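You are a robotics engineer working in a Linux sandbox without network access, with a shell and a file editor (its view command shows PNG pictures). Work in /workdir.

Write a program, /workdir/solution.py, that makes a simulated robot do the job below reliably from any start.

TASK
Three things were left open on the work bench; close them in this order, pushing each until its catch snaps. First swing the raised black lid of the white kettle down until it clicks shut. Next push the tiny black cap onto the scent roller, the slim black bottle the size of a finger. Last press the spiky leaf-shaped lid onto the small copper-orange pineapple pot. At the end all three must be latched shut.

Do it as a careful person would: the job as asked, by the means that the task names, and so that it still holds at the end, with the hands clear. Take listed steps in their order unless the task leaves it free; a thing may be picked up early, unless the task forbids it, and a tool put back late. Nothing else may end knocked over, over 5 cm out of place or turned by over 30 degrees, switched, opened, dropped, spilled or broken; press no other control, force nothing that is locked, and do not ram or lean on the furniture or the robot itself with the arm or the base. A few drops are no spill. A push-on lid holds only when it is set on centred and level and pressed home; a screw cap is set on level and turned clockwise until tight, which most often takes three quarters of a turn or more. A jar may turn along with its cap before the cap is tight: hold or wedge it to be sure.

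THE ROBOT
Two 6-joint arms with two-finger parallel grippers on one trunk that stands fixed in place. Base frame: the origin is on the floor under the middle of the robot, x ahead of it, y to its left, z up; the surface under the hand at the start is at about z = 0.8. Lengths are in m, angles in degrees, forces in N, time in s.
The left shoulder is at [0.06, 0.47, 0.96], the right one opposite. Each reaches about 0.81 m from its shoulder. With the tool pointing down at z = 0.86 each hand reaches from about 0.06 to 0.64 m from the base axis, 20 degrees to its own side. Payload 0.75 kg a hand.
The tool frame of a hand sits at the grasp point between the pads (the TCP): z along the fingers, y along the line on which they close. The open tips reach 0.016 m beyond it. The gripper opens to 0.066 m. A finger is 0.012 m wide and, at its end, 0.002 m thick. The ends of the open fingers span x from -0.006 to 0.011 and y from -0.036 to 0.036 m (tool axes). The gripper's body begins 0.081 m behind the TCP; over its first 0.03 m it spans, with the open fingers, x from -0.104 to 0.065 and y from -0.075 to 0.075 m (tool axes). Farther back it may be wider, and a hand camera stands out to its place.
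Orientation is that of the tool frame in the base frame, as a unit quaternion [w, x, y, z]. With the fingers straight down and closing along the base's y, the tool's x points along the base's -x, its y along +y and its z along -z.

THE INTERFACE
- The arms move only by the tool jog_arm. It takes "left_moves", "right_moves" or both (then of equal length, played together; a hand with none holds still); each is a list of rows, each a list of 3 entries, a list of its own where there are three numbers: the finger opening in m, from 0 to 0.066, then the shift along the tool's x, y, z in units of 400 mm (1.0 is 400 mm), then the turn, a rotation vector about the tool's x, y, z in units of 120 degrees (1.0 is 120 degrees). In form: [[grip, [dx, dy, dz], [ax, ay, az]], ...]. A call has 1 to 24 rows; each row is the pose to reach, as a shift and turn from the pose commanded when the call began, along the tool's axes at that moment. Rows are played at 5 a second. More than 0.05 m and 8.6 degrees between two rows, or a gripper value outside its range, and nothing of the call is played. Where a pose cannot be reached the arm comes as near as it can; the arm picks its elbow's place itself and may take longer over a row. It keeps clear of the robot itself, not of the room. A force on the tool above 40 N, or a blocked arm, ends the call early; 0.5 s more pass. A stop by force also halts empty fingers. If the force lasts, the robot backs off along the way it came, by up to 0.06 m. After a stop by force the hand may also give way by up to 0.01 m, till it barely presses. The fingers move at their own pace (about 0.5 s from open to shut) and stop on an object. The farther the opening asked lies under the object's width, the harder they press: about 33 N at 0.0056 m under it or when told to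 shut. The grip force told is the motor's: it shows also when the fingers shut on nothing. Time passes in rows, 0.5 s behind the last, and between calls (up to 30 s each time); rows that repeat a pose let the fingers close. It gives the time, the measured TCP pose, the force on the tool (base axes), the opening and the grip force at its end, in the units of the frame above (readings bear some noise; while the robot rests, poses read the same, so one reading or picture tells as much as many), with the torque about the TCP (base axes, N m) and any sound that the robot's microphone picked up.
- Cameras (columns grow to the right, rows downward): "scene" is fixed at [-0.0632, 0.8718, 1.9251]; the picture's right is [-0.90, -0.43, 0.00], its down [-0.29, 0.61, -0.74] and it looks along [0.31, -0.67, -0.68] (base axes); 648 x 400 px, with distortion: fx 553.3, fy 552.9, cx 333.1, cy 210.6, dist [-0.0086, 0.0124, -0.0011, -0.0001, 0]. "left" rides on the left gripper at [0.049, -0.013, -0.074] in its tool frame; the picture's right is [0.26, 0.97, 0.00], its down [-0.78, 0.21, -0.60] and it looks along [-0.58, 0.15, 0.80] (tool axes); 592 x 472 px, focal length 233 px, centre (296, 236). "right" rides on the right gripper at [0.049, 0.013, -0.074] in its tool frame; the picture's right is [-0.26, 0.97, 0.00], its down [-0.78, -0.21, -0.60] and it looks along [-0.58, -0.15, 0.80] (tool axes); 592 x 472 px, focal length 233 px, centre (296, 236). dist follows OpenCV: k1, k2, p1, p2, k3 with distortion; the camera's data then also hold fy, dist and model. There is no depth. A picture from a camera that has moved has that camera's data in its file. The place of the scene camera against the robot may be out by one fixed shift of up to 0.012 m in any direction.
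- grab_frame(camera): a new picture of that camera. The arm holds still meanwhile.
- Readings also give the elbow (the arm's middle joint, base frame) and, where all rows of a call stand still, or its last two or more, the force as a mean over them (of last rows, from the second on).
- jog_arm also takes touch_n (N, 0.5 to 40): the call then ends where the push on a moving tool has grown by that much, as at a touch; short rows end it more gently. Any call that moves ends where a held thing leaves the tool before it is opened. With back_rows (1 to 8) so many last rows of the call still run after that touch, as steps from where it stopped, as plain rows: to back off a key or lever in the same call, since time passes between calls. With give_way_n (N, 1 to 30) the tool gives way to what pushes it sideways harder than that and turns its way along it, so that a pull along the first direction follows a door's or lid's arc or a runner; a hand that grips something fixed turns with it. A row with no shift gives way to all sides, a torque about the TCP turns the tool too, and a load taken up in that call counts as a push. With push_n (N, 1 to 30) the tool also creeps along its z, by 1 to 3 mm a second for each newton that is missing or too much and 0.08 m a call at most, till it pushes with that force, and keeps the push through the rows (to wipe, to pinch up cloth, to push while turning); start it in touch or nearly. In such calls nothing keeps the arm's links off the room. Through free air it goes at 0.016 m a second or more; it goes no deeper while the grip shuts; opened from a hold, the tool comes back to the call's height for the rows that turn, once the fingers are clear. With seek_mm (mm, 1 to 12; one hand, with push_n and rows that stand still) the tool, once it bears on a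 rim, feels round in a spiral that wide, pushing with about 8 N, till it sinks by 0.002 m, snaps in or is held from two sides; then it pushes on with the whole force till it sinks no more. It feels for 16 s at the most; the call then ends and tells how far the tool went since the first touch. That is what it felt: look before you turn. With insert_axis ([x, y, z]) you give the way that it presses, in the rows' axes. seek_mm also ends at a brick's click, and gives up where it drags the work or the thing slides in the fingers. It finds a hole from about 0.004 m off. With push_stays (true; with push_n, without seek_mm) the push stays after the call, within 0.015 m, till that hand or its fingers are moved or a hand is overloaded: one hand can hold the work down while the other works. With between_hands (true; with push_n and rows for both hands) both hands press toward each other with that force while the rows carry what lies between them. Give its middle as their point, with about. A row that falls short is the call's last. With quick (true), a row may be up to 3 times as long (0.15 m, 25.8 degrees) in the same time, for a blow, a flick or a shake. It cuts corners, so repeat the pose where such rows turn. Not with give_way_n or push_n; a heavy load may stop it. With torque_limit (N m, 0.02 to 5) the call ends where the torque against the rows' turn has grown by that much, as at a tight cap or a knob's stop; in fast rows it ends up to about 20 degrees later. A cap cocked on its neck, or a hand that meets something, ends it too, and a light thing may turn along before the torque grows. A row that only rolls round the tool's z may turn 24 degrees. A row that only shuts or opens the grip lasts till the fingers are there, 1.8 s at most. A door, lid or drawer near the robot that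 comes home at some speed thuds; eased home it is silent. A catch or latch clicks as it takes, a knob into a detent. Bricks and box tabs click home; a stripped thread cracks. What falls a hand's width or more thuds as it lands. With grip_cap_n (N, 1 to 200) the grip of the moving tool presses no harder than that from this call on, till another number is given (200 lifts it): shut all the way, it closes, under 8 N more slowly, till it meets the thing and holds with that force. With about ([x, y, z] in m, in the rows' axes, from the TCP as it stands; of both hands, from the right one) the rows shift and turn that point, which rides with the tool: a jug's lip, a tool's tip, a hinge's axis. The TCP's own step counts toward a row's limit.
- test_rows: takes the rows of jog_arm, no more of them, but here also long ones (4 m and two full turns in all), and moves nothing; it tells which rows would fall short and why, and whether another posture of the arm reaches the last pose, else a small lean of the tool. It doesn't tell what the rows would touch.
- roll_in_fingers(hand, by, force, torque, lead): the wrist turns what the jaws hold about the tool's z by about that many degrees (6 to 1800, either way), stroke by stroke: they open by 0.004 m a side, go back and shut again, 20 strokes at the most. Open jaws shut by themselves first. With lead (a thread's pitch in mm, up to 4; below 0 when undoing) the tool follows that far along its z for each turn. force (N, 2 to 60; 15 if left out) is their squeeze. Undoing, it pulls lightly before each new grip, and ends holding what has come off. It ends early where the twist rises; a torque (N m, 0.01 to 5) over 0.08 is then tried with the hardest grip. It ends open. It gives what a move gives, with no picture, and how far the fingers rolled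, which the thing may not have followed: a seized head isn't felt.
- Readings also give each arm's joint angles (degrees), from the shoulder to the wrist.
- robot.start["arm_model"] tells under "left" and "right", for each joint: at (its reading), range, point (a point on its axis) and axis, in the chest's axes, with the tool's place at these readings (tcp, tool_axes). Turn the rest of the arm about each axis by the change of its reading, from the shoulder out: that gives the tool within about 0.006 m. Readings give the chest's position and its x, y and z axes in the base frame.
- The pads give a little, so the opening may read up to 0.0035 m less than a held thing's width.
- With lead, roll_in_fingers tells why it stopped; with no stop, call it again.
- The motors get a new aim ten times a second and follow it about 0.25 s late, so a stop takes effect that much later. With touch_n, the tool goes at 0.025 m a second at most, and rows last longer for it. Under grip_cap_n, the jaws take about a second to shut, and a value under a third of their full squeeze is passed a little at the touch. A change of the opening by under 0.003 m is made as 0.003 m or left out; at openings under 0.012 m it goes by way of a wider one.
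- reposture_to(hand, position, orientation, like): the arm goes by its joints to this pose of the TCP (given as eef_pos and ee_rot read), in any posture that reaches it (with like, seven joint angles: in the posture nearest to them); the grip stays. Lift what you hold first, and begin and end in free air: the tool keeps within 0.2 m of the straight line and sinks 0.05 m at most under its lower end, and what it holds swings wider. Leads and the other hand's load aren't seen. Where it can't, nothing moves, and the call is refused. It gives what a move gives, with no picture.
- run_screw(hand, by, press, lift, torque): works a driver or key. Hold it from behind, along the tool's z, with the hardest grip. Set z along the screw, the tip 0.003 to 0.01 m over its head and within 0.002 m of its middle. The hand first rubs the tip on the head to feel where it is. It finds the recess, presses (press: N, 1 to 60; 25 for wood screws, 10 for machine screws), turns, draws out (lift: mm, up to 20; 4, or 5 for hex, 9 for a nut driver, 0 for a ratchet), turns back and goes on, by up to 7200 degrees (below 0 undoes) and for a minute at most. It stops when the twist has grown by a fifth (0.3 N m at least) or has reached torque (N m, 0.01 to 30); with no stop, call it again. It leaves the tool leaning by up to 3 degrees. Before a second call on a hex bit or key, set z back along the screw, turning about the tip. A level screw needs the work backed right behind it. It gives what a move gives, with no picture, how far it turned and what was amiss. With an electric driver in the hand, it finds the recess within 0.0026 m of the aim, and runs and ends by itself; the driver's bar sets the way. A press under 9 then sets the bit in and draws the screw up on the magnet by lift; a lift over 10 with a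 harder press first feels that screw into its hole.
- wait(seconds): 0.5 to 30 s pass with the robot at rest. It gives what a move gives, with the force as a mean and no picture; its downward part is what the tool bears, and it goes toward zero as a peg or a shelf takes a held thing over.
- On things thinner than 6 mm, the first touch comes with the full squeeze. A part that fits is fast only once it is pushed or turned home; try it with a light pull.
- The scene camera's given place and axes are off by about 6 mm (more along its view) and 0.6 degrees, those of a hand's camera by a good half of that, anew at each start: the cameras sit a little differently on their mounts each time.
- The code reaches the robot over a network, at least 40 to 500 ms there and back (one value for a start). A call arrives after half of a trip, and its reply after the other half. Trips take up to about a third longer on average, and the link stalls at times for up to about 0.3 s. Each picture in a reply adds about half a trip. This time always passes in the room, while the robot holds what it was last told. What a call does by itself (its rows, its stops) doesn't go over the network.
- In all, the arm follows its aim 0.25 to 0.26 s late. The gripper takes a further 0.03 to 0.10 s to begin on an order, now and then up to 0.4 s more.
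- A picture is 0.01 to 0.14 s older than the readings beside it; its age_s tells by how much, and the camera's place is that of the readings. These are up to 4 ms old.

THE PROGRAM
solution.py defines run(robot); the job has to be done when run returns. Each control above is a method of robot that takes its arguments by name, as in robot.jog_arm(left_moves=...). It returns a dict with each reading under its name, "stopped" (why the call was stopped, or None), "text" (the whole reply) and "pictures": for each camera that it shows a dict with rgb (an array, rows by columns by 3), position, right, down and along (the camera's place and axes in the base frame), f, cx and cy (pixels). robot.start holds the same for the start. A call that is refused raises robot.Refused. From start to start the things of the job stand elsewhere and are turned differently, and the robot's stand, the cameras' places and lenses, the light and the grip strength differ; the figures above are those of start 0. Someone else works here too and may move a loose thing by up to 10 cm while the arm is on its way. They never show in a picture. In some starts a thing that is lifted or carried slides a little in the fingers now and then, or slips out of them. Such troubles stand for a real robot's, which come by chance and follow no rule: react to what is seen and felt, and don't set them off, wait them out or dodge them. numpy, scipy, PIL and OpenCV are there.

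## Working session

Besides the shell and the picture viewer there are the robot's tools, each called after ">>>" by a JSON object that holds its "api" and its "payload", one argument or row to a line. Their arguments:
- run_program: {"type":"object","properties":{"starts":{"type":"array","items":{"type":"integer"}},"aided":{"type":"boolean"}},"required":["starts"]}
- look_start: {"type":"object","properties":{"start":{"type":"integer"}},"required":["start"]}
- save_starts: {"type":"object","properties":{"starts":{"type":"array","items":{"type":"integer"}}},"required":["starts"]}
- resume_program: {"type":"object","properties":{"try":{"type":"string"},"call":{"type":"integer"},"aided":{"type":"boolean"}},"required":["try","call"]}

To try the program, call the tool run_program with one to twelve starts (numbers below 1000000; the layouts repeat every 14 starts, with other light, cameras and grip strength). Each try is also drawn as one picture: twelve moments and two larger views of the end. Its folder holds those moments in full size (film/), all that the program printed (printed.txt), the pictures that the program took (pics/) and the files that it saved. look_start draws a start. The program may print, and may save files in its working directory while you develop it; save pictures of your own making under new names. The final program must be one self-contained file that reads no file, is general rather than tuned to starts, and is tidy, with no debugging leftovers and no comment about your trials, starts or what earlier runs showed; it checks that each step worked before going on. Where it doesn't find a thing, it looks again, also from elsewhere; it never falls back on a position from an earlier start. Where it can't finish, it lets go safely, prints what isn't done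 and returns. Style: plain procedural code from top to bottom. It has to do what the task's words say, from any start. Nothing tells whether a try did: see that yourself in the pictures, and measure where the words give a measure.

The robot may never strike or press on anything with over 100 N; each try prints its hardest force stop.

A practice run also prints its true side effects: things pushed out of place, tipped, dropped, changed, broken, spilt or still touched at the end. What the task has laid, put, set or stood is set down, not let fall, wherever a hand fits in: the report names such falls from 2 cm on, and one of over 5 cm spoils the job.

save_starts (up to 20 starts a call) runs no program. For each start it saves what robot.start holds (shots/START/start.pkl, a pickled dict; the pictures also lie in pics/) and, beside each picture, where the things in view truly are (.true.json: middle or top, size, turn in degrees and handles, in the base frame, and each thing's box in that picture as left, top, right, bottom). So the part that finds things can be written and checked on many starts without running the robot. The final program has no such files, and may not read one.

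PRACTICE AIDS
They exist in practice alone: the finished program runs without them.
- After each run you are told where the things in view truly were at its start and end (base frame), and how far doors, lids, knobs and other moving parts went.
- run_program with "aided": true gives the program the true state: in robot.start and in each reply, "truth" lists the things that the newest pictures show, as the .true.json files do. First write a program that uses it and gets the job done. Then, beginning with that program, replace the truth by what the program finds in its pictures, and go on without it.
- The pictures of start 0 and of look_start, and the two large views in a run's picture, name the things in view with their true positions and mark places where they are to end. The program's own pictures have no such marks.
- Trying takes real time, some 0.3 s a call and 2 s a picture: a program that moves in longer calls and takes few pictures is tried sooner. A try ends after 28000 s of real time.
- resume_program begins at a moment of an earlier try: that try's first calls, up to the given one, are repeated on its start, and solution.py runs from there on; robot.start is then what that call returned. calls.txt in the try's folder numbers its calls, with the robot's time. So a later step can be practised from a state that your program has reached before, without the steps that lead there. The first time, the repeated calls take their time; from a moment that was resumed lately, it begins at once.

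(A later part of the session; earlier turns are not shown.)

```bash
cd /workdir && cat src/10_arm* src/20_grain* src/30_fit*
```

```text
# ---------------------------------------------------------------- arm geometry

def turn(vector):
    return cv2.Rodrigues(np.asarray(vector, float))[0]


def turn_of(R):
    return Rotation.from_matrix(R).as_rotvec()


def squared_up(M):
    U, _, Vt = np.linalg.svd(M)
    return U @ Vt


def make_arm(robot, hand):
    """Everything known to one arm: its model, calibration, last command and reading, and the things it saw."""
    model = robot.start['arm_model'][hand]
    chest = np.array(robot.start['chest position'])
    axes = np.array(model['axis'])[JOINTS]
    arm = dict(robot=robot, hand=hand, at=np.array(model['at'])[JOINTS], limits=np.array(model['range'])[JOINTS],
               points=np.array(model['point'])[JOINTS] + chest, axes=axes / np.linalg.norm(axes, axis=1)[:, None],
               tcp=np.array(model['tcp']) + chest, tool=squared_up(np.array(model['tool_axes']).T),
               errors=np.zeros(14), views=[], links=[], things={}, held=None, touched=set(),
               grip=OPEN, clicked=False, command=None)
    take_reply(arm, robot.start)
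    arm['mount'] = (robot.start['pictures'][hand]['position'] - arm['p_read']) @ arm['tool']
    return arm


def forward(arm, q):
    """Tool position, tool axes and Jacobian at the joint angles q."""
    R, shift, axes, points = np.eye(3), np.zeros(3), [], []
    for axis, point, angle in zip(arm['axes'], arm['points'], np.radians(q - arm['at'])):
        axes.append(R @ axis)
        points.append(R @ point + shift)
        step = turn(axis * angle)
        shift = shift + R @ (point - step @ point)
        R = R @ step
    p = R @ arm['tcp'] + shift
    return p, R @ arm['tool'], np.vstack([np.cross(axes, p - np.array(points)).T, np.transpose(axes)])


def inverse(arm, p, R, q=None):
    """Joint angles for a tool pose with the elbow up, or None where the arm cannot take it."""
    if q is None:
        q = np.array([np.degrees(bearing(arm, p)) * arm['axes'][0][2], 20, 85, 0, 50, 0])
    for _ in range(40):
        p0, R0, J = forward(arm, q)
        miss = np.r_[p - p0, turn_of(R @ R0.T)]
        if np.abs(miss).max() < 1e-6:
            inside = np.all((q > arm['limits'][:, 0]) & (q < arm['limits'][:, 1]))
            return q if inside else None
        step = np.linalg.solve(J.T @ J + 1e-6 * np.eye(6), J.T @ miss)
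        q = q + np.degrees(step) * min(1, 0.4 / np.abs(step).max())
    return None


def bearing(arm, p):
    return np.arctan2(p[1] - arm['points'][0][1], p[0] - arm['points'][0][0])


def tool_axes(heading, lean):
    """Fingers down and leaning `lean` degrees out along `heading`, with the closing line level."""
    return turn(UP * heading) @ turn([0, -np.radians(lean), 0]) @ np.diag([-1.0, 1.0, -1.0])


def offset_basis(J):
    """How the five zero errors and the three bends under gravity add to the joint readings."""
    basis = np.zeros((6, 8))
    basis[1:, :5] = np.eye(5)
    basis[[1, 2, 4], [5, 6, 7]] = -J[2, [1, 2, 4]] / 0.4
    return basis


def true_tool(arm, q, p_read):
    """Calibrated tool pose for a reading, and its derivative by the joint errors."""
    p0, R0, J0 = forward(arm, q)
    basis = offset_basis(J0)
    p, R, J = forward(arm, q + np.degrees(basis @ arm['errors'][:8]))
    return p + p_read - p0, R, R0, J @ basis


def tool_pose(arm):
    return true_tool(arm, arm['q'], arm['p_read'])[:2]


# ---------------------------------------------------------------- moving

def take_reply(arm, reply):
    hand = arm['hand']
    arm['q'] = np.array(reply[hand + '_joint angles'])[JOINTS]
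    arm['p_read'] = np.array(reply[hand + '_eef_pos'])
    arm['force'] = np.array(reply[hand + '_ft_force'])
    arm['width'] = reply[hand + '_gripper_width']
    arm['clicked'] |= any(sound in str(reply.get('heard')) for sound in ('snap', 'click'))
    arm['cut_short'] = bool(reply['stopped']) or 'out of reach' in reply['text']


def command_for(arm, p, R, push=0.0):
    """The pose to command so that the soft arm truly stands at p, R while pushing down with `push` N."""
    q = inverse(arm, p, R)
    if q is None:
        raise RuntimeError('a pose is out of reach')
    J = forward(arm, q)[2]
    q = q - np.degrees(offset_basis(J) @ arm['errors'][:8]) + SAG * J[2] - np.degrees(push * J[2] / STIFFNESS)
    return forward(arm, q)[:2]


def reposture(arm, p, R):
    """Go through free air to a true pose; this also makes the commanded pose known."""
    command = command_for(arm, p, R)
    x, y, z, w = Rotation.from_matrix(command[1]).as_quat().tolist()
    take_reply(arm, arm['robot'].reposture_to(hand=arm['hand'], position=command[0].tolist(), orientation=[w, x, y, z]))
    arm['command'], arm['aim'] = command, (np.array(p, float), R)


def play(arm, commands):
    """Play commanded poses as rows."""
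    poses = []
    for (p0, R0), (p, R) in zip([arm['command']] + commands, commands):
        swing = turn_of(R @ R0.T)
        n = int(np.ceil(max(np.linalg.norm(p - p0) / 0.045, np.degrees(np.linalg.norm(swing)) / 8, 1)))
        poses += [(p0 + (p - p0) * k / n, turn(swing * k / n) @ R0) for k in range(1, n + 1)]
    for first in range(0, len(poses), 24):
        part = poses[first:first + 24]
        p0, R0 = arm['command']
        rows = [[float(arm['grip']), (R0.T @ (p - p0) / 0.4).tolist(), (np.degrees(turn_of(R0.T @ R)) / 120).tolist()]
                for p, R in part]
        take_reply(arm, arm['robot'].jog_arm(**{arm['hand'] + '_moves': rows}))
        arm['command'] = part[-1]
        if arm['cut_short']:
            arm['command'], arm['aim'] = (arm['p_read'], forward(arm, arm['q'])[1]), tool_pose(arm)
            raise RuntimeError('the arm was stopped')


def glide(arm, p, R=None, pace=0.025, rest=0):
    """Move the tool in a straight line to a true pose."""
    p0, R0 = arm['aim']
    R = R0 if R is None else R
    swing = turn_of(R @ R0.T)
    n = int(np.ceil(max(np.linalg.norm(p - p0) / pace, np.degrees(np.linalg.norm(swing)) / 6, 1)))
    commands = [command_for(arm, p0 + (p - p0) * k / n, turn(swing * k / n) @ R0) for k in range(1, n + 1)]
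    arm['aim'] = (np.array(p, float), R)
    play(arm, commands + commands[-1:] * rest)


def shift_by(arm, shift, pace=0.006):
    p, R = arm['command']
    n = int(np.linalg.norm(shift) / pace) + 1
    arm['aim'] = (arm['aim'][0] + shift, arm['aim'][1])
    play(arm, [(p + shift * k / n, R) for k in range(1, n + 1)])


def joint_ways(arm, q):
    """The directions in which waist, shoulder and elbow shift the tool while the wrist keeps its axes."""
    p, R, J = forward(arm, q)
    wrist = -R[:, 2] * np.linalg.norm(arm['tcp'] - arm['points'][4])
    ways = J[:3, :3] + np.cross(J[3:, :3].T, wrist).T
    return ways / np.linalg.norm(ways, axis=0)


def slant(ways):
    """The way back up, for each metre of height, from a descent in which no joint reverses."""
    way = ways @ [0.35, 1, 1]
    return way / way[2]


def line_up(arm, point, goal, R, height):
    """Bring a point that rides on the tool to a height on the slant above a goal."""
    p = goal - R @ point
    q = inverse(arm, p, R)
    if q is None:
        raise RuntimeError('a pose is out of reach')
    way = slant(joint_ways(arm, q))
    travel(arm, p + way * (height + 0.025), R)
    glide(arm, p + way * (height - 0.005), R, pace=0.012)


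def lower(arm, point, goal):
    """Bring the point down the slant onto the goal, steering by the readings, so that friction stays taken up."""
    for _ in range(10):
        p, R = tool_pose(arm)
        miss = goal - p - R @ point
        if miss[2] > -0.0006:
            break
        ways = joint_ways(arm, arm['q'])
        left = -0.5 * miss[2] if miss[2] < -0.0025 else 0.0
        shift_by(arm, ways @ nnls(ways, miss + slant(ways) * left)[0])
    print('   lower', _, mm(-miss @ turn(UP * bearing(arm, goal))), arm['force'])  # DEV
    arm['aim'] = (tool_pose(arm)[0], arm['aim'][1])


def press(arm, most, give):
    """Push down harder and harder, up to `most` N, till a catch is heard or the tool has given way by `give`."""
    p, R = arm['command']
    p0, R0 = command_for(arm, *arm['aim'])
    start = tool_pose(arm)[0]
    for force in np.arange(3, most + 1, 1.5):
        if arm['clicked'] or np.linalg.norm(tool_pose(arm)[0] - start) > give:
            break
        pushes = [command_for(arm, *arm['aim'], force + more) for more in (-3, -1.5, 0, 0, 0, 0, -3)]
        play(arm, [(p + p1 - p0, R1 @ R0.T @ R) for p1, R1 in pushes])
        print('   push', force, mm((tool_pose(arm)[0] - start) @ turn(UP * bearing(arm, p))), arm['force'][2])  # DEV
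    play(arm, [(p, R)])


def set_grip(arm, opening):
    arm['grip'] = opening
    play(arm, [arm['command']] * 4)

# ---------------------------------------------------------------- locating a camera by the wood grain

def make_view(pic):
    """A picture with its camera, its colours against the bench's, and where bare wood shows."""
    R = squared_up(np.column_stack([pic['right'], pic['down'], pic['along']]))
    K = np.array([[pic['f'], 0, pic['cx'] - 0.5], [0, pic.get('fy', pic['f']), pic['cy'] - 0.5], [0, 0, 1.0]])
    rgb = np.asarray(pic['rgb'])[:, :, :3]
    lg = np.log(cv2.GaussianBlur(rgb.astype(np.float32), (0, 0), 0.8) + 8)
    tone = np.dstack([lg[..., 1], lg[..., 0] - lg[..., 1], lg[..., 1] - lg[..., 2]])
    some = tone[::4, ::4].reshape(-1, 3)
    some = some[(some[:, 0] > 4.4) & (some[:, 1] > 0.04) & (some[:, 1] < 0.4) & (some[:, 2] > 0.15) & (some[:, 2] < 0.6)]
    tone -= np.median(some, axis=0) if len(some) > 50 else np.float32([5.2, 0.18, 0.3])
    wood = (tone[..., 0] > -0.6) & (abs(tone[..., 1]) < 0.13) & (tone[..., 2] > -0.14) & (tone[..., 2] < 0.35)
    wood = cv2.morphologyEx(wood.astype(np.uint8), cv2.MORPH_CLOSE, np.ones((5, 5), np.uint8))
    wood = cv2.erode(wood, np.ones((9, 9), np.uint8))
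    black = (tone[..., 0] < -0.7) & (tone[..., 1] < 0.2)
    white = (tone[..., 0] > -0.6) & (abs(tone[..., 1] + 0.1) < 0.12) & (abs(tone[..., 2] + 0.29) < 0.16)
    c = np.array(pic['position'], float)
    return dict(rgb=rgb, tone=tone, grey=np.log(rgb.sum(axis=2, dtype=np.float32) + 20), wood=wood, black=black,
                white=white, copper=tone[..., 1] > 0.25, K=K, c=c, R=R, read_c=c.copy(), read_R=R)


def project(view, pts):
    q = (np.asarray(pts) - view['c']) @ view['R'] @ view['K'].T
    return q[..., :2] / np.maximum(q[..., 2:], 1e-4)


def rays(view, px):
    """Directions of pixels in the camera's own axes."""
    px = np.asarray(px, float)
    return np.concatenate([px, np.ones(px.shape[:-1] + (1,))], axis=-1) @ np.linalg.inv(view['K']).T


def on_level(view, px, z=BENCH):
    d = rays(view, px) @ view['R'].T
    return view['c'] + d * ((z - view['c'][2]) / np.minimum(d[..., 2:], -1e-3))


def grain_map(view, corner, res, n):
    """The wood grain of a view as seen from straight above, and where it is valid."""
    G = np.array([[res, 0, corner[0] - view['c'][0]], [0, res, corner[1] - view['c'][1]], [0, 0, BENCH - view['c'][2]]])
    H = view['K'] @ view['R'].T @ G
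    height = view['c'][2] - BENCH
    shrink = res * view['K'][0, 0] / height
    grey = cv2.GaussianBlur(view['grey'], (0, 0), 0.4 * shrink) if shrink > 1.5 else view['grey']
    img = cv2.warpPerspective(grey, H, (n, n), flags=cv2.INTER_LINEAR | cv2.WARP_INVERSE_MAP, borderMode=cv2.BORDER_REPLICATE)
    ok = cv2.warpPerspective(view['wood'], H, (n, n), flags=cv2.INTER_NEAREST | cv2.WARP_INVERSE_MAP).astype(np.float32)
    k = np.arange(n, dtype=np.float32)
    ok *= (k[None] * res + G[0, 2]) ** 2 + (k[:, None] * res + G[1, 2]) ** 2 < min(2.3 * height, 0.42) ** 2
    ok *= H[2, 0] * k[None] + H[2, 1] * k[:, None] + H[2, 2] > 0
    fine = cv2.GaussianBlur(img * ok, (0, 0), 1.1) / (cv2.GaussianBlur(ok, (0, 0), 1.1) + 1e-6)
    broad = cv2.GaussianBlur(img * ok, (0, 0), 3.5) / (cv2.GaussianBlur(ok, (0, 0), 3.5) + 1e-6)
    return np.clip(fine - broad, -0.08, 0.08) * ok, ok


def match_grain(a, b, search, coarse=1.0):
    """Spots of the bench found in both views: rays in a, rays in b, and each spot's weight matrix."""
    ha, hb = a['c'][2] - BENCH, b['c'][2] - BENCH
    low = a if ha < hb else b
    res = coarse * 1.15 * max(ha, hb) / a['K'][0, 0]
    n = int(np.clip(3.6 * min(ha, hb, 0.22) / res, 100, 520))
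    corner = low['c'][:2] + low['R'][:2, 2] * min(ha, hb, 0.16) * 0.9 - res * n / 2
    A, ok_a = grain_map(a, corner, res, n)
    B, ok_b = grain_map(b, corner, res, n)
    half = 14
    cover = cv2.blur(ok_a * ok_b, (2 * half + 1, 2 * half + 1))
    gx, gy = cv2.Sobel(A, -1, 1, 0) / 8, cv2.Sobel(A, -1, 0, 1) / 8
    stride = int(np.clip(np.sqrt((cover > 0.95).sum() / 160), 10, 30))
    at, to, weight = [], [], []
    for y in range(half + search, n - half - search, stride):
        for x in range(half + search, n - half - search, stride):
            if cover[y, x] < 0.95:
                continue
            box = np.s_[y - half:y + half + 1, x - half:x + half + 1]
            wide = B[y - half - search:y + half + search + 1, x - half - search:x + half + search + 1]
            _, score, _, (i, j) = cv2.minMaxLoc(cv2.matchTemplate(wide, A[box], cv2.TM_CCORR_NORMED))
            if score < 0.65:
                continue
            tile = A[box].ravel()
            g = np.column_stack([gx[box].ravel(), gy[box].ravel()])
            G = g.T @ g + 1e-9 * np.eye(2)
            p = np.array([x + i - search, y + j - search], float)
            for _ in range(2):
                other = cv2.getRectSubPix(B, (2 * half + 1, 2 * half + 1), (float(p[0]), float(p[1]))).ravel()
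                diff = tile - other * np.sqrt(tile @ tile / (other @ other + 1e-12))
                p += np.clip(np.linalg.solve(G, g.T @ diff), -1, 1)
            val, vec = np.linalg.eigh(G)
            sigma = np.sqrt(0.08 ** 2 + 25 * np.mean(diff ** 2) / np.maximum(val, 1e-9))
            at.append((x, y))
            to.append(p)
            weight.append(vec.T / sigma[:, None] / res * (ha + hb))
    if len(at) < 8:
        return None
    spots = [np.column_stack([corner + np.array(p) * res, np.full(len(p), BENCH)]) for p in (at, to)]
    return dict(a=a, b=b, ra=(spots[0] - a['c']) @ a['R'], rb=(spots[1] - b['c']) @ b['R'], W=np.array(weight))


def bench_hits(view, r):
    """Where rays meet the bench, and how that changes with the camera's shift and turn."""
    d = r @ view['R'].T
    v = d * ((BENCH - view['c'][2]) / d[:, 2:])
    P = np.zeros((len(d), 2, 3))
    P[:, 0, 0] = P[:, 1, 1] = 1
    P[:, :, 2] = -d[:, :2] / d[:, 2:]
    return view['c'][:2] + v[:, :2], np.concatenate([P, np.cross(v[:, None], P)], axis=2)


def link_errors(link):
    a, b = link['a'], link['b']
    (pa, Ja), (pb, Jb) = bench_hits(a, link['ra']), bench_hits(b, link['rb'])
    height = a['c'][2] + b['c'][2] - 2 * BENCH
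    W = link['W'] / height
    e = np.einsum('nij,nj->ni', W, pa - pb)
    Ja, Jb = W @ Ja, -W @ Jb
    Ja[:, :, 2] -= e / height
    Jb[:, :, 2] -= e / height
    return e, Ja, Jb


def expected_camera(arm, view):
    """The camera pose that the calibrated arm gives for a view, and its derivative by the arm's errors."""
    p, R, R0, J = true_tool(arm, view['q'], view['p_read'])
    lever = R @ (R0.T @ (view['read_c'] - view['p_read']) + arm['errors'][8:11])
    D = np.zeros((6, 14))
    D[:, :8] = np.vstack([J[:3] + np.cross(J[3:].T, lever).T, J[3:]])
    D[:3, 8:11] = D[3:, 11:] = R
    return p + lever, R @ turn(arm['errors'][11:]) @ R0.T @ view['read_R'], D


def adjust(arm, views, links, slack, scales, calibrate=False):
    """Move the views' cameras till the matched spots agree; with `calibrate`, fit the arm's errors too."""
    slot = {id(view): 14 + 6 * i for i, view in enumerate(views)}
    stiff = np.repeat(1 / np.square(slack), 3)
    for scale in scales:
        H, g = np.zeros((14 + 6 * len(views),) * 2), np.zeros(14 + 6 * len(views))
        H[:14, :14] = np.diag(1 / ERROR_SPREAD ** 2)
        g[:14] = arm['errors'] / ERROR_SPREAD ** 2
        for view in views:
            c, R, D = expected_camera(arm, view)
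            J = np.zeros((6, len(g)))
            J[:, :14], J[:, slot[id(view)]:slot[id(view)] + 6] = -D, np.eye(6)
            miss = np.r_[view['c'] - c, turn_of(view['R'] @ R.T)]
            H += J.T * stiff @ J
            g += J.T * stiff @ miss
        for link in links:
            e, Ja, Jb = link_errors(link)
            w = 1 / np.sqrt(1 + (e ** 2).sum(axis=1) / scale ** 2)
            link['good'] = int(((e ** 2).sum(axis=1) < 9).sum())
            parts = [(slot[id(view)], (J * w[:, None, None]).reshape(-1, 6))
                     for view, J in ((link['a'], Ja), (link['b'], Jb)) if id(view) in slot]
            for i, Ji in parts:
                g[i:i + 6] += Ji.T @ (e * w[:, None]).ravel()
                for j, Jj in parts:
                    H[i:i + 6, j:j + 6] += Ji.T @ Jj
        first = 0 if calibrate else 14
        step = np.r_[np.zeros(first), -np.linalg.solve(H[first:, first:], g[first:])]
        arm['errors'] = arm['errors'] + step[:14]
        for view, move in zip(views, step[14:].reshape(-1, 6)):
            view['c'], view['R'] = view['c'] + move[:3], turn(move[3:]) @ view['R']


def likeness(a, b):
    """Small where two views show the same part of the bench at a like scale."""
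    ha, hb = a['c'][2] - BENCH, b['c'][2] - BENCH
    apart = np.linalg.norm(a['c'][:2] + a['R'][:2, 2] * ha - b['c'][:2] - b['R'][:2, 2] * hb)
    return abs(np.log(ha / hb)) + apart / max(ha, hb)


def covered(view, points):
    """The pixels that the convex hull of the points covers."""
    mask = np.zeros(view['black'].shape, np.uint8)
    corners = np.round(np.clip(project(view, points), -1e4, 1e4) * 16).astype(np.int32)
    return cv2.fillConvexPoly(mask, cv2.convexHull(corners), 1, shift=4).view(bool)


def finger_corners(side, opening):
    return np.array([[(x, side * (opening / 2 + y), z) for x in (low, high) for y in (0, thick)]
                     for z, low, high, thick in FINGER])


def behind_fingers(arm, view):
    p, R = tool_pose(arm)
    corners = [p + finger_corners(side, arm['width']) @ R.T for side in (-1, 1)]
    mask = np.any([covered(view, finger[k:k + 2].reshape(-1, 3)) for finger in corners for k in range(len(FINGER) - 1)], axis=0)
    if arm['held']:
        mask |= covered(view, surface(held_pose(arm)))
    return cv2.dilate(mask.astype(np.uint8), np.ones((7, 7), np.uint8)).astype(bool)


def look(arm, learn=False):
    """A picture of the hand's camera at its true pose; with `learn` it also refines the calibration."""
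    view = make_view(arm['robot'].grab_frame(camera=arm['hand'])['pictures'][arm['hand']])
    arm['p_read'] = view['read_c'] - forward(arm, arm['q'])[1] @ arm['mount']
    view['q'], view['p_read'] = arm['q'], arm['p_read']
    view['c'], view['R'], _ = expected_camera(arm, view)
    view['hidden'] = behind_fingers(arm, view)
    if not learn:
        return view
    near = sorted(arm['views'], key=lambda other: likeness(view, other))
    links = []
    for search, coarse, count in ((9, 1.6, 2), (3, 1.0, 3)):
        links = [link for link in (match_grain(view, other, search, coarse) for other in near[:count]) if link]
        adjust(arm, [view], links, (0.006, 0.03), (30, 15, 8, 4, 2, 2))
    links = [link for link in links if link['good'] >= max(20, 0.25 * len(link['W']))]
    if links or not near:
        arm['views'].append(view)
        arm['links'] += links
        adjust(arm, arm['views'], arm['links'], (0.0003, 0.0006), (8, 3, 2), calibrate=True)
    else:
        view['c'], view['R'], _ = expected_camera(arm, view)
    return view


# ---------------------------------------------------------------- fitting outlines

def ring(radius, z, n=36):
    angle = np.arange(n) * 2 * np.pi / n
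    return np.column_stack([radius * np.cos(angle), radius * np.sin(angle), np.broadcast_to(z, n)])


def solid(profile):
    return np.vstack([ring(radius, z) for radius, z in profile])


def outline(view, p, R, points, convex):
    """Points along a part's outline, in the thing's own axes, with their pixels and outward normals."""
    px = project(view, p + points @ R.T)
    if convex:
        order = cv2.convexHull(px.astype(np.float32), returnPoints=False)[:, 0]
        points, px = points[order], px[order]
    if cv2.contourArea(px.astype(np.float32), oriented=True) < 0:
        points, px = points[::-1], px[::-1]
    side = np.roll(px, -1, axis=0) - px
    length = np.linalg.norm(side, axis=1) + 1e-9
    ends = np.cumsum(length)
    n = int(np.clip(ends[-1] / 1.5, 12, 200))
    way = (np.arange(n) + 0.5) * ends[-1] / n
    k = np.searchsorted(ends, way)
    share = (1 - (ends[k] - way) / length[k])[:, None]
    normal = np.column_stack([side[k, 1], -side[k, 0]]) / length[k, None]
    return points[k] + share * (np.roll(points, -1, axis=0) - points)[k], px[k] + share * side[k], normal


def sample(image, px):
    px = px.astype(np.float32)
    return cv2.remap(image, px[..., 0], px[..., 1], cv2.INTER_LINEAR, borderMode=cv2.BORDER_REPLICATE)


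def find_edges(view, px, normal, reach, kind):
    """How far along each normal an edge of that kind lies, and whether there is one."""
    steps = np.arange(-reach - 3, reach + 3.1, 0.5)
    lines = px[:, None] + normal[:, None] * steps[None, :, None]
    colour = sample(view['rgb'], lines).astype(np.float32)
    change = colour[:, 7:-3] + colour[:, 6:-4] - colour[:, 4:-6] - colour[:, 3:-7]
    tone = sample(view['tone'], lines)
    inner, outer = tone[:, 1:-9], tone[:, 9:-1]
    if kind == 'black':
        rise = change @ np.float32([0.4, 0.4, 0.2])
        fits = (inner[..., 0] < -0.5) & (outer[..., 0] > inner[..., 0] + 0.4)
    elif kind == 'hollow':
        rise = change @ np.float32([0.5, 0.5, 0.0])
        fits = (inner[..., 0] < -0.7) & (outer[..., 0] > inner[..., 0] + 0.3)
    elif kind == 'copper':
        rise = np.linalg.norm(change, axis=2)
        fits = (inner[..., 1] > outer[..., 1] + 0.12) & (outer[..., 1] < 0.2) & (outer[..., 0] > -0.9)
    else:
        face = np.median(sample(view['tone'], (0.6 * px + 0.4 * px.mean(axis=0))[None])[0], axis=0)
        unlike = np.linalg.norm(tone - face, axis=2)
        rise = np.linalg.norm(change, axis=2)
        fits = (unlike[:, 1:-9] < 0.35) & (unlike[:, 9:-1] > unlike[:, 1:-9] + 0.1)
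    rows = np.arange(len(px))
    k = np.argmax(np.where(fits, rise, -1)[:, 1:-1], axis=1) + 1
    before, peak, after = rise[rows, k - 1], rise[rows, k], rise[rows, k + 1]
    offset = steps[k + 5] + 0.25 * (before - after) / np.minimum(before - 2 * peak + after, -1e-3)
    h, w = view['rgb'].shape[:2]
    inside = (px[:, 0] > 3) & (px[:, 0] < w - 4) & (px[:, 1] > 3) & (px[:, 1] < h - 4)
    return offset, fits[rows, k] & (peak >= before) & (peak >= after) & (peak > 12) & inside


def shape_of(name):
    """A thing's outlines as (points, convex, kind of edge), with its foot at the origin."""
    if name in ('cap', 'roller'):
        return [(solid(PROFILE[name]), True, 'black')]
    if name == 'pot':
        return [(ring(0.0086, 0.0658), True, 'hollow'), (solid(PROFILE[name]), True, 'copper')]
    return [(ring(np.tile([0.025, 0.0178], 8), 0.0458, 16), False, 'face'),
            (solid([(0.0083, 0.0), (0.0135, 0.0065), (0.0135, 0.0075)]), True, 'copper')]


def fit_thing(views, thing, stiffness, pivot=0.0, reaches=(6, 4, 3, 2, 2)):
    """Fit a thing's pose to its outlines in the views.

    `stiffness` (6 x 6) holds it near its present pose, turning about the point `pivot` up its axis.
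    The result's 'seen' gives, for each part, the share of the outline that lies on an edge.
    """
    R = thing['R']
    start = centre = thing['p'] + R[:, 2] * pivot
    parts = shape_of(thing['name'])
    for reach in reaches:
        H, g = stiffness.copy(), stiffness @ np.r_[start - centre, turn_of(thing['R'] @ R.T)]
        seen = np.zeros(len(parts))
        for view in views:
            for k, (points, convex, kind) in enumerate(parts):
                spots, px, normal = outline(view, centre - R[:, 2] * pivot, R, points, convex)
                offset, ok = find_edges(view, px, normal, reach, kind)
                arms = (spots - UP * pivot) @ R.T
                slope = np.column_stack([((project(view, centre + arms + d) - project(view, centre + arms - d)) * normal).sum(axis=1)
                                         for d in np.eye(3) * 1e-4]) / 2e-4
                J = np.hstack([slope, np.cross(arms, slope)])
                weight = ok / (1 + (offset / (0.25 * reach)) ** 2) ** (1 if reach > 2 else 2)
                weight = weight * (0.1 if thing['name'] == 'pot' and kind == 'copper' else 1.0)
                H += J.T * weight @ J
                g += J.T * weight @ offset
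                seen[k] += np.mean(ok & (np.abs(offset) < 1.0)) / len(views)
        step = np.linalg.solve(H, g)
        centre, R = centre + step[:3], turn(step[3:]) @ R
    return dict(thing, p=centre - R[:, 2] * pivot, R=R, seen=seen)


def fit_standing(views, thing):
    """Fit a thing that stands upright on the bench."""
    stiffness = np.diag(1 / np.square([0.02, 0.02, 1e-5, 1e-4, 1e-4, 0.3 if thing['name'] == 'lid' else 1e-4]))
    spins = np.radians([0, 15, 30]) if thing['name'] == 'lid' else [0]
    fits = [fit_thing(views, dict(thing, R=turn(UP * spin) @ thing['R']), stiffness, 0.0, (8, 6, 4, 3, 2, 2)) for spin in spins]
    return max(fits, key=lambda fit: fit['seen'][0])
```

```bash
cd /workdir && cat src/40_find* src/50_plan* src/60_look*
```

```text
# ---------------------------------------------------------------- finding things

def patch_labels(view, colour):
    """The patches of a colour, each with a number of its own."""
    if colour + ' labels' not in view:
        mask = cv2.dilate(np.uint8(view[colour] & ~view['hidden']), cv2.getStructuringElement(cv2.MORPH_CROSS, (3, 3)))
        view[colour + ' labels'] = cv2.connectedComponentsWithStats(mask)[1:]
    return view[colour + ' labels']


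def surface(thing):
    return thing['p'] + solid(PROFILE[thing['name']]) @ thing['R'].T


def overlap(view, thing):
    """How well a thing's silhouette agrees with the patch it lies on, and what share of it is in sight."""
    points = surface(thing)
    inside = covered(view, points) & ~view['hidden'] & ~view['white']
    if not inside.any():
        return 0.0, 0.0
    labels = patch_labels(view, COLOUR[thing['name']])[0]
    number = np.argmax(np.bincount(labels[inside], minlength=2)[1:]) + 1
    patch = covered(view, 3 * points - 2 * points.mean(axis=0)) & (labels == number) & ~view['white']
    share = np.count_nonzero(inside & patch) / np.count_nonzero(inside | patch)
    if thing['name'] == 'roller':
        ball = covered(view, thing['p'] + ring(0.003, HEIGHT['roller']) @ thing['R'].T)
        share *= 0.8 + 0.35 * np.count_nonzero(ball & view['white']) / max(np.count_nonzero(ball), 1)
    area = cv2.contourArea(cv2.convexHull(project(view, points).astype(np.float32)))
    return share, min(np.count_nonzero(inside) / max(area, 1), 1)


def agreement(views, thing):
    share, in_sight = np.transpose([overlap(view, thing) for view in views])
    return share @ in_sight ** 2 / (np.sum(in_sight ** 2) + 0.1)


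def patches(view, colour):
    """Middles of the patches of a colour that lie on bare wood."""
    labels, stats, middles = patch_labels(view, colour)
    found = []
    for (x, y, w, h, area), middle in zip(stats[1:], middles[1:]):
        around = np.s_[max(y - 14, 0):y + h + 14, max(x - 14, 0):x + w + 14]
        if area > 45 and view['wood'][around].sum() > 0.25 * (labels[around] == 0).sum():
            found.append(middle)
    return found


def placed_at(view, middle, name):
    """A thing standing on the bench, so that its silhouette has its middle at that pixel."""
    level = BENCH + np.mean(PROFILE[name], axis=0)[1]
    thing = dict(name=name, p=np.r_[on_level(view, middle, level)[:2], BENCH], R=np.eye(3))
    for _ in range(2):
        sums = cv2.moments(np.uint8(covered(view, surface(thing)) & ~view['hidden'] & ~view['white']), True)
        if sums['m00']:
            drawn = np.array([sums['m10'], sums['m01']]) / sums['m00']
            thing['p'] = thing['p'] + on_level(view, middle, level) - on_level(view, drawn, level)
    return thing


def spot(views, name, last_seen):
    """Where the views show a small thing standing on the bench, or None; places near the last one come first."""
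    found = []
    alike = [other for other in COLOUR if COLOUR[other] == COLOUR[name]]
    for view in views:
        for middle in patches(view, COLOUR[name]):
            guesses = [placed_at(view, middle, other) for other in alike]
            if overlap(view, guesses[alike.index(name)])[0] < 0.55:
                continue
            guess = max((dict(guess, score=agreement(views, guess)) for guess in guesses), key=lambda g: g['score'])
            if guess['name'] == name and guess['score'] > 0.58:
                guess['score'] -= min(np.linalg.norm(guess['p'] - last_seen['p']), 0.1) if last_seen else 0
                found.append(guess)
    return max(found, key=lambda guess: guess['score'], default=None)


def spot_kettle_body(views):
    """The place where the views show most of a white body of the kettle's shape."""
    feet = np.mgrid[0.3:0.7:0.008, -0.15:0.75:0.008, BENCH:BENCH:1j].reshape(3, -1).T
    body = np.vstack([ring(radius, z, 12) for radius, z in PROFILE['kettle']])
    votes = count = 0
    for view in views:
        px = np.clip(project(view, feet[:, None] + body), -9, 9999).astype(np.float32)
        worth = np.float32((2 * view['white'] + 1.2 * view['black'] - 1) * ~view['hidden'])
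        votes = votes + cv2.remap(worth, px, None, cv2.INTER_LINEAR).sum(axis=1)
        count = count + cv2.remap(np.float32(~view['hidden']), px, None, cv2.INTER_LINEAR).sum(axis=1)
    score = votes / (count + 0.3 * len(body))
    return feet[np.argmax(score)]


def on_lid(kettle, points, angle):
    """Where points that ride on the kettle's lid lie when it stands open by `angle` degrees."""
    return kettle['p'] + (np.asarray(points) @ turn([0, -np.radians(angle), 0]).T + HINGE) @ kettle['R'].T


def kettle_misfit(state, views):
    """Pixels that speak against a kettle at x, y (mm), heading and lid angle (degrees), less those for it."""
    kettle = kettle_at(state)
    disc = np.minimum(solid([(0.0575, -0.0045), (0.0575, -0.0005), (0.03, 0.004)]) + [0.0625, 0, 0], 0.102)
    knob = solid([(0.01, 0.021), (0.01, 0.026)]) + [0.075, 0, 0]
    dark_parts = [on_lid(kettle, disc, state[3]), on_lid(kettle, knob, state[3]), kettle['p'] + ring(0.055, 0.195)]
    handle = kettle['p'] + HANDLE @ kettle['R'].T
    wrong = count = 0
    for view in views:
        body = covered(view, kettle['p'] + solid(PROFILE['kettle']))
        width = int(0.02 * view['K'][0, 0] / np.linalg.norm(handle.mean(axis=0) - view['c'])) + 1
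        line = np.int32(np.clip(project(view, handle), -1e3, 1e3) * 16)
        black = cv2.polylines(np.zeros(body.shape, np.uint8), [line], False, 1, width, shift=4).view(bool)
        if (view['c'] - kettle['p']) @ kettle['R'][:, 0] > -0.03:
            black &= ~body
        for part in dark_parts:
            black |= covered(view, part)
        for region, colour in ((black, 'black'), (body & ~black, 'white')):
            count += np.count_nonzero(region & ~view['hidden'])
            wrong += np.count_nonzero(region & ~view['hidden'] & ~view[colour])
    return 2 * wrong - count, count


def kettle_at(state):
    return dict(name='kettle', p=np.r_[state[:2] / 1000, BENCH], R=turn(UP * np.radians(state[2])), angle=state[3])


def fit_kettle(views, kettle):
    """The kettle's place, heading and lid angle fitted to the views, or None if they don't show it there."""
    state = np.r_[kettle['p'][:2] * 1000, np.degrees(turn_of(kettle['R'])[2]), kettle['angle']]
    for step in (15, 6, 3):
        options = dict(initial_simplex=state + np.eye(5, 4) * step, maxfev=80)
        state = minimize(lambda state: kettle_misfit(state, views)[0], state, method='Nelder-Mead', options=options).x
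    misfit, count = kettle_misfit(state, views)
    print('kettle', state.round(1), round(misfit / max(count, 1), 2), count)  # DEV
    return kettle_at(state) if misfit < -0.5 * count - 500 else None


def spot_kettle(views):
    foot = spot_kettle_body(views)
    states = [np.r_[foot[:2] * 1000, heading, angle] for heading in range(0, 360, 15) for angle in (2, 40, 80)]
    return fit_kettle(views, kettle_at(min(states, key=lambda state: kettle_misfit(state, views)[0])))


# ---------------------------------------------------------------- choosing how to hold the hand

def finger_points(opening):
    sections = np.concatenate([finger_corners(side, opening) for side in (-1, 1)], axis=1)
    sections = np.concatenate([sections, (sections[:, [0, 1, 4, 5]] + sections[:, [2, 3, 6, 7]]) / 2], axis=1)
    return np.linspace(sections[:-1], sections[1:], 5).reshape(-1, 3)


def body_points():
    return np.vstack([np.mgrid[x0:x1:4j, -y:y:9j, z0:z1:4j].reshape(3, -1).T for x0, x1, y, z0, z1 in HAND])


def posts(thing):
    """Upright cylinders (middle, radius, top) that enclose a thing."""
    if thing['name'] == 'kettle':
        return [((thing['p'] + thing['R'] @ [x, y, 0])[:2], radius, BENCH + top) for x, y, radius, top in KETTLE_POSTS]
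    points = thing['p'] + solid(PROFILE[thing['name']] + [(0.0, HEIGHT[thing['name']])]) @ thing['R'].T
    middle = (points.min(axis=0) + points.max(axis=0))[:2] / 2
    return [(middle, np.linalg.norm(points[:, :2] - middle, axis=1).max(), points[:, 2].max())]


def obstacles(arm, *left_out):
    return [post for name, thing in arm['things'].items() if name not in left_out for post in posts(thing)]


def clearance(points, cylinders):
    return min([np.maximum(np.linalg.norm(points[:, :2] - middle, axis=1) - radius, points[:, 2] - top).min()
                for middle, radius, top in cylinders], default=1.0)


def seen_free(arm, points):
    """Which of the points some view shows against bare wood."""
    pixels = [np.clip(project(view, points[None]), -9, 9999).astype(np.float32) for view in arm['views']]
    return np.any([cv2.remap(view['wood'], px, None, cv2.INTER_NEAREST)[0] for view, px in zip(arm['views'], pixels)], axis=0)


def strain(arm, p, R):
    """Large where the elbow is nearly stretched or the wrist is nearly straight or much twisted."""
    q = inverse(arm, p, R)
    if q is None:
        return np.inf
    return (max(68 - q[2], 0) / 8) ** 2 + (max(24 - q[4], 0) / 7) ** 2 + (q[3] / 35) ** 2 + (q[5] / 70) ** 2


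def stance(arm, goal, lean, opening, cylinders):
    """The cost and the tool axes of the best heading for having the pads at a goal."""
    fingers, body = finger_points(opening), body_points()
    options = []
    for swing in range(-90, 91, 10):
        R = tool_axes(bearing(arm, goal) + np.radians(swing), lean)
        p = goal - R @ PADS
        cost = (strain(arm, p, R) + strain(arm, p + UP * 0.04, R)) / 2
        cost += (max(0.02 - clearance(p + np.vstack([fingers, body]) @ R.T, cylinders), 0) / 0.004) ** 2
        points = p + fingers @ R.T
        cost += 150 * np.mean((points[:, 2] < BENCH + 0.07) & ~seen_free(arm, points))
        options.append((cost + ((lean - 18) / 14) ** 2, R))
    return min(options, key=lambda option: option[0])


def roomy(name):
    """The opening with which the fingers go round a thing."""
    return min(GRIP_WIDTH[name] * 1.2 + 0.018, OPEN)


def seat_of(base):
    return base['p'] + UP * (HEIGHT[base['name']] - SEAT_DEPTH)


def plan_grip(arm, top, base):
    """The tool axes for picking up, at the lean that suits setting on as well."""
    lift = UP * GRIP_HEIGHT[top['name']]
    options = []
    for lean in LEANS:
        picking, R = stance(arm, top['p'] + lift, lean, roomy(top['name']), obstacles(arm, top['name']))
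        setting, _ = stance(arm, seat_of(base) + lift, lean, roomy(top['name']), obstacles(arm, top['name'], base['name']))
        options.append((picking + setting, R))
    print('plan', [round(o[0], 1) for o in options])  # DEV
    return min(options, key=lambda option: option[0])[1]


# ---------------------------------------------------------------- looking around

def rise(arm, z):
    """Go straight up to a height, if the tool is below it."""
    if arm['aim'][0][2] < z - 0.005:
        shift_by(arm, UP * (z - arm['aim'][0][2]), pace=0.015)


def travel(arm, p, R):
    """Go to a pose, by a way farther up and back if the straight one comes too near to a known thing."""
    p0, R0 = arm['aim']
    hand = np.vstack([finger_points(OPEN), body_points()])
    cylinders = obstacles(arm)
    shares = np.linspace(0, 1, 16)
    sweep = [p0 + (p - p0) * share + hand @ (turn(turn_of(R @ R0.T) * share) @ R0).T for share in shares]
    needed = min(0.012, clearance(sweep[0], cylinders) - 0.002, clearance(sweep[-1], cylinders) - 0.002)
    away = UP - turn(UP * bearing(arm, (p0 + p) / 2))[:, 0]
    detour = next((d for d in (0, 0.03, 0.06, 0.1) if clearance(np.vstack(sweep) + away * d, cylinders) > needed), 0.14)
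    if detour:
        print('detour', detour)  # DEV
        glide(arm, p0 + away * detour)
        glide(arm, p + away * detour, R)
    glide(arm, p, R, rest=1)


def go_to_station(arm, p, lean, swing):
    move = reposture if arm['command'] is None else travel
    move(arm, np.array(p), tool_axes(bearing(arm, p) + np.radians(swing), lean))


def survey(arm, stations):
    views = []
    for station in stations:
        go_to_station(arm, *station)
        views.append(look(arm, learn=True))
    print('calibration', dg(arm['errors'][:8]), mm(arm['errors'][8:11]), len(arm['views']))  # DEV
    return views


def note_things(arm, views, names):
    """Note where the views show these things; gives the names of those found."""
    found = {name: spot(views, name, arm['things'].get(name)) for name in names}
    print('spotted', {n: t and (mm(t['p'][:2], 0), round(t['score'], 2)) for n, t in found.items()})  # DEV
    arm['things'].update({name: thing for name, thing in found.items() if thing})
    return [name for name, thing in found.items() if thing]


def hover(arm, p, height):
    """Look down on a place with the pads at a height above it, or from farther back where there is no room."""
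    goal = np.r_[p[:2], BENCH + height]
    outward = turn(UP * bearing(arm, goal))[:, 0]
    goal = goal - outward * max((goal - arm['points'][0]) @ outward - 0.58, 0)
    for back in (0, 0.03, 0.06, 0.1, 0.15):
        place = goal + (UP - outward) * back
        cost, R = min((stance(arm, place, lean, OPEN, obstacles(arm)) for lean in (12, 20, 28, 36, 44)), key=lambda o: o[0])
        if cost < 12:
            travel(arm, place - R @ PADS, R)
            return look(arm, learn=True)
    raise RuntimeError('there is no room to look')


def confirm(arm, view, name, half_hidden=False):
    """Fit a thing near its noted place; True, and the place is noted anew, if enough of its outline shows there."""
    thing = fit_standing([view], arm['things'][name])
    print(' ', name, mm(thing['p'][:2]), 'moved', mm(thing['p'] - arm['things'][name]['p'])[:2], thing['seen'].round(2))  # DEV
    if thing['seen'][0] < (0.4 if half_hidden else 0.6):
        return False
    arm['things'][name] = thing
    return True


def search(arm, name):
    """Look for a thing round the place where it was last seen, then all over the bench."""
    if name in arm['things']:
        p = arm['things'][name]['p']
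        aside = turn(UP * bearing(arm, p))[:, 1] * 0.06
        if note_things(arm, [hover(arm, p + aside * side, 0.2) for side in (-1, 1)], [name]):
            return
    for stations in (MORE_STATIONS['right'], STATIONS['right'][1:]):
        if note_things(arm, survey(arm, stations), [name]):
            return
    raise RuntimeError(f'the {name} is not seen on the bench')


def locate(arm, name):
    """Measure from close by where a thing stands, searching for it if it is not where it was seen.

    The pot is kept track of meanwhile, as it is tall enough to get in the fingers' way.
    """
    watched = {name, 'pot'}
    for again in range(3):
        if again or name not in arm['things']:
            search(arm, name)
        if name in note_things(arm, [hover(arm, arm['things'][name]['p'], 0.16)], watched):
            view = hover(arm, arm['things'][name]['p'], 0.115)
            if name in note_things(arm, [view], watched) and confirm(arm, view, name):
                return
    raise RuntimeError(f'the {name} cannot be made out from close by')
```

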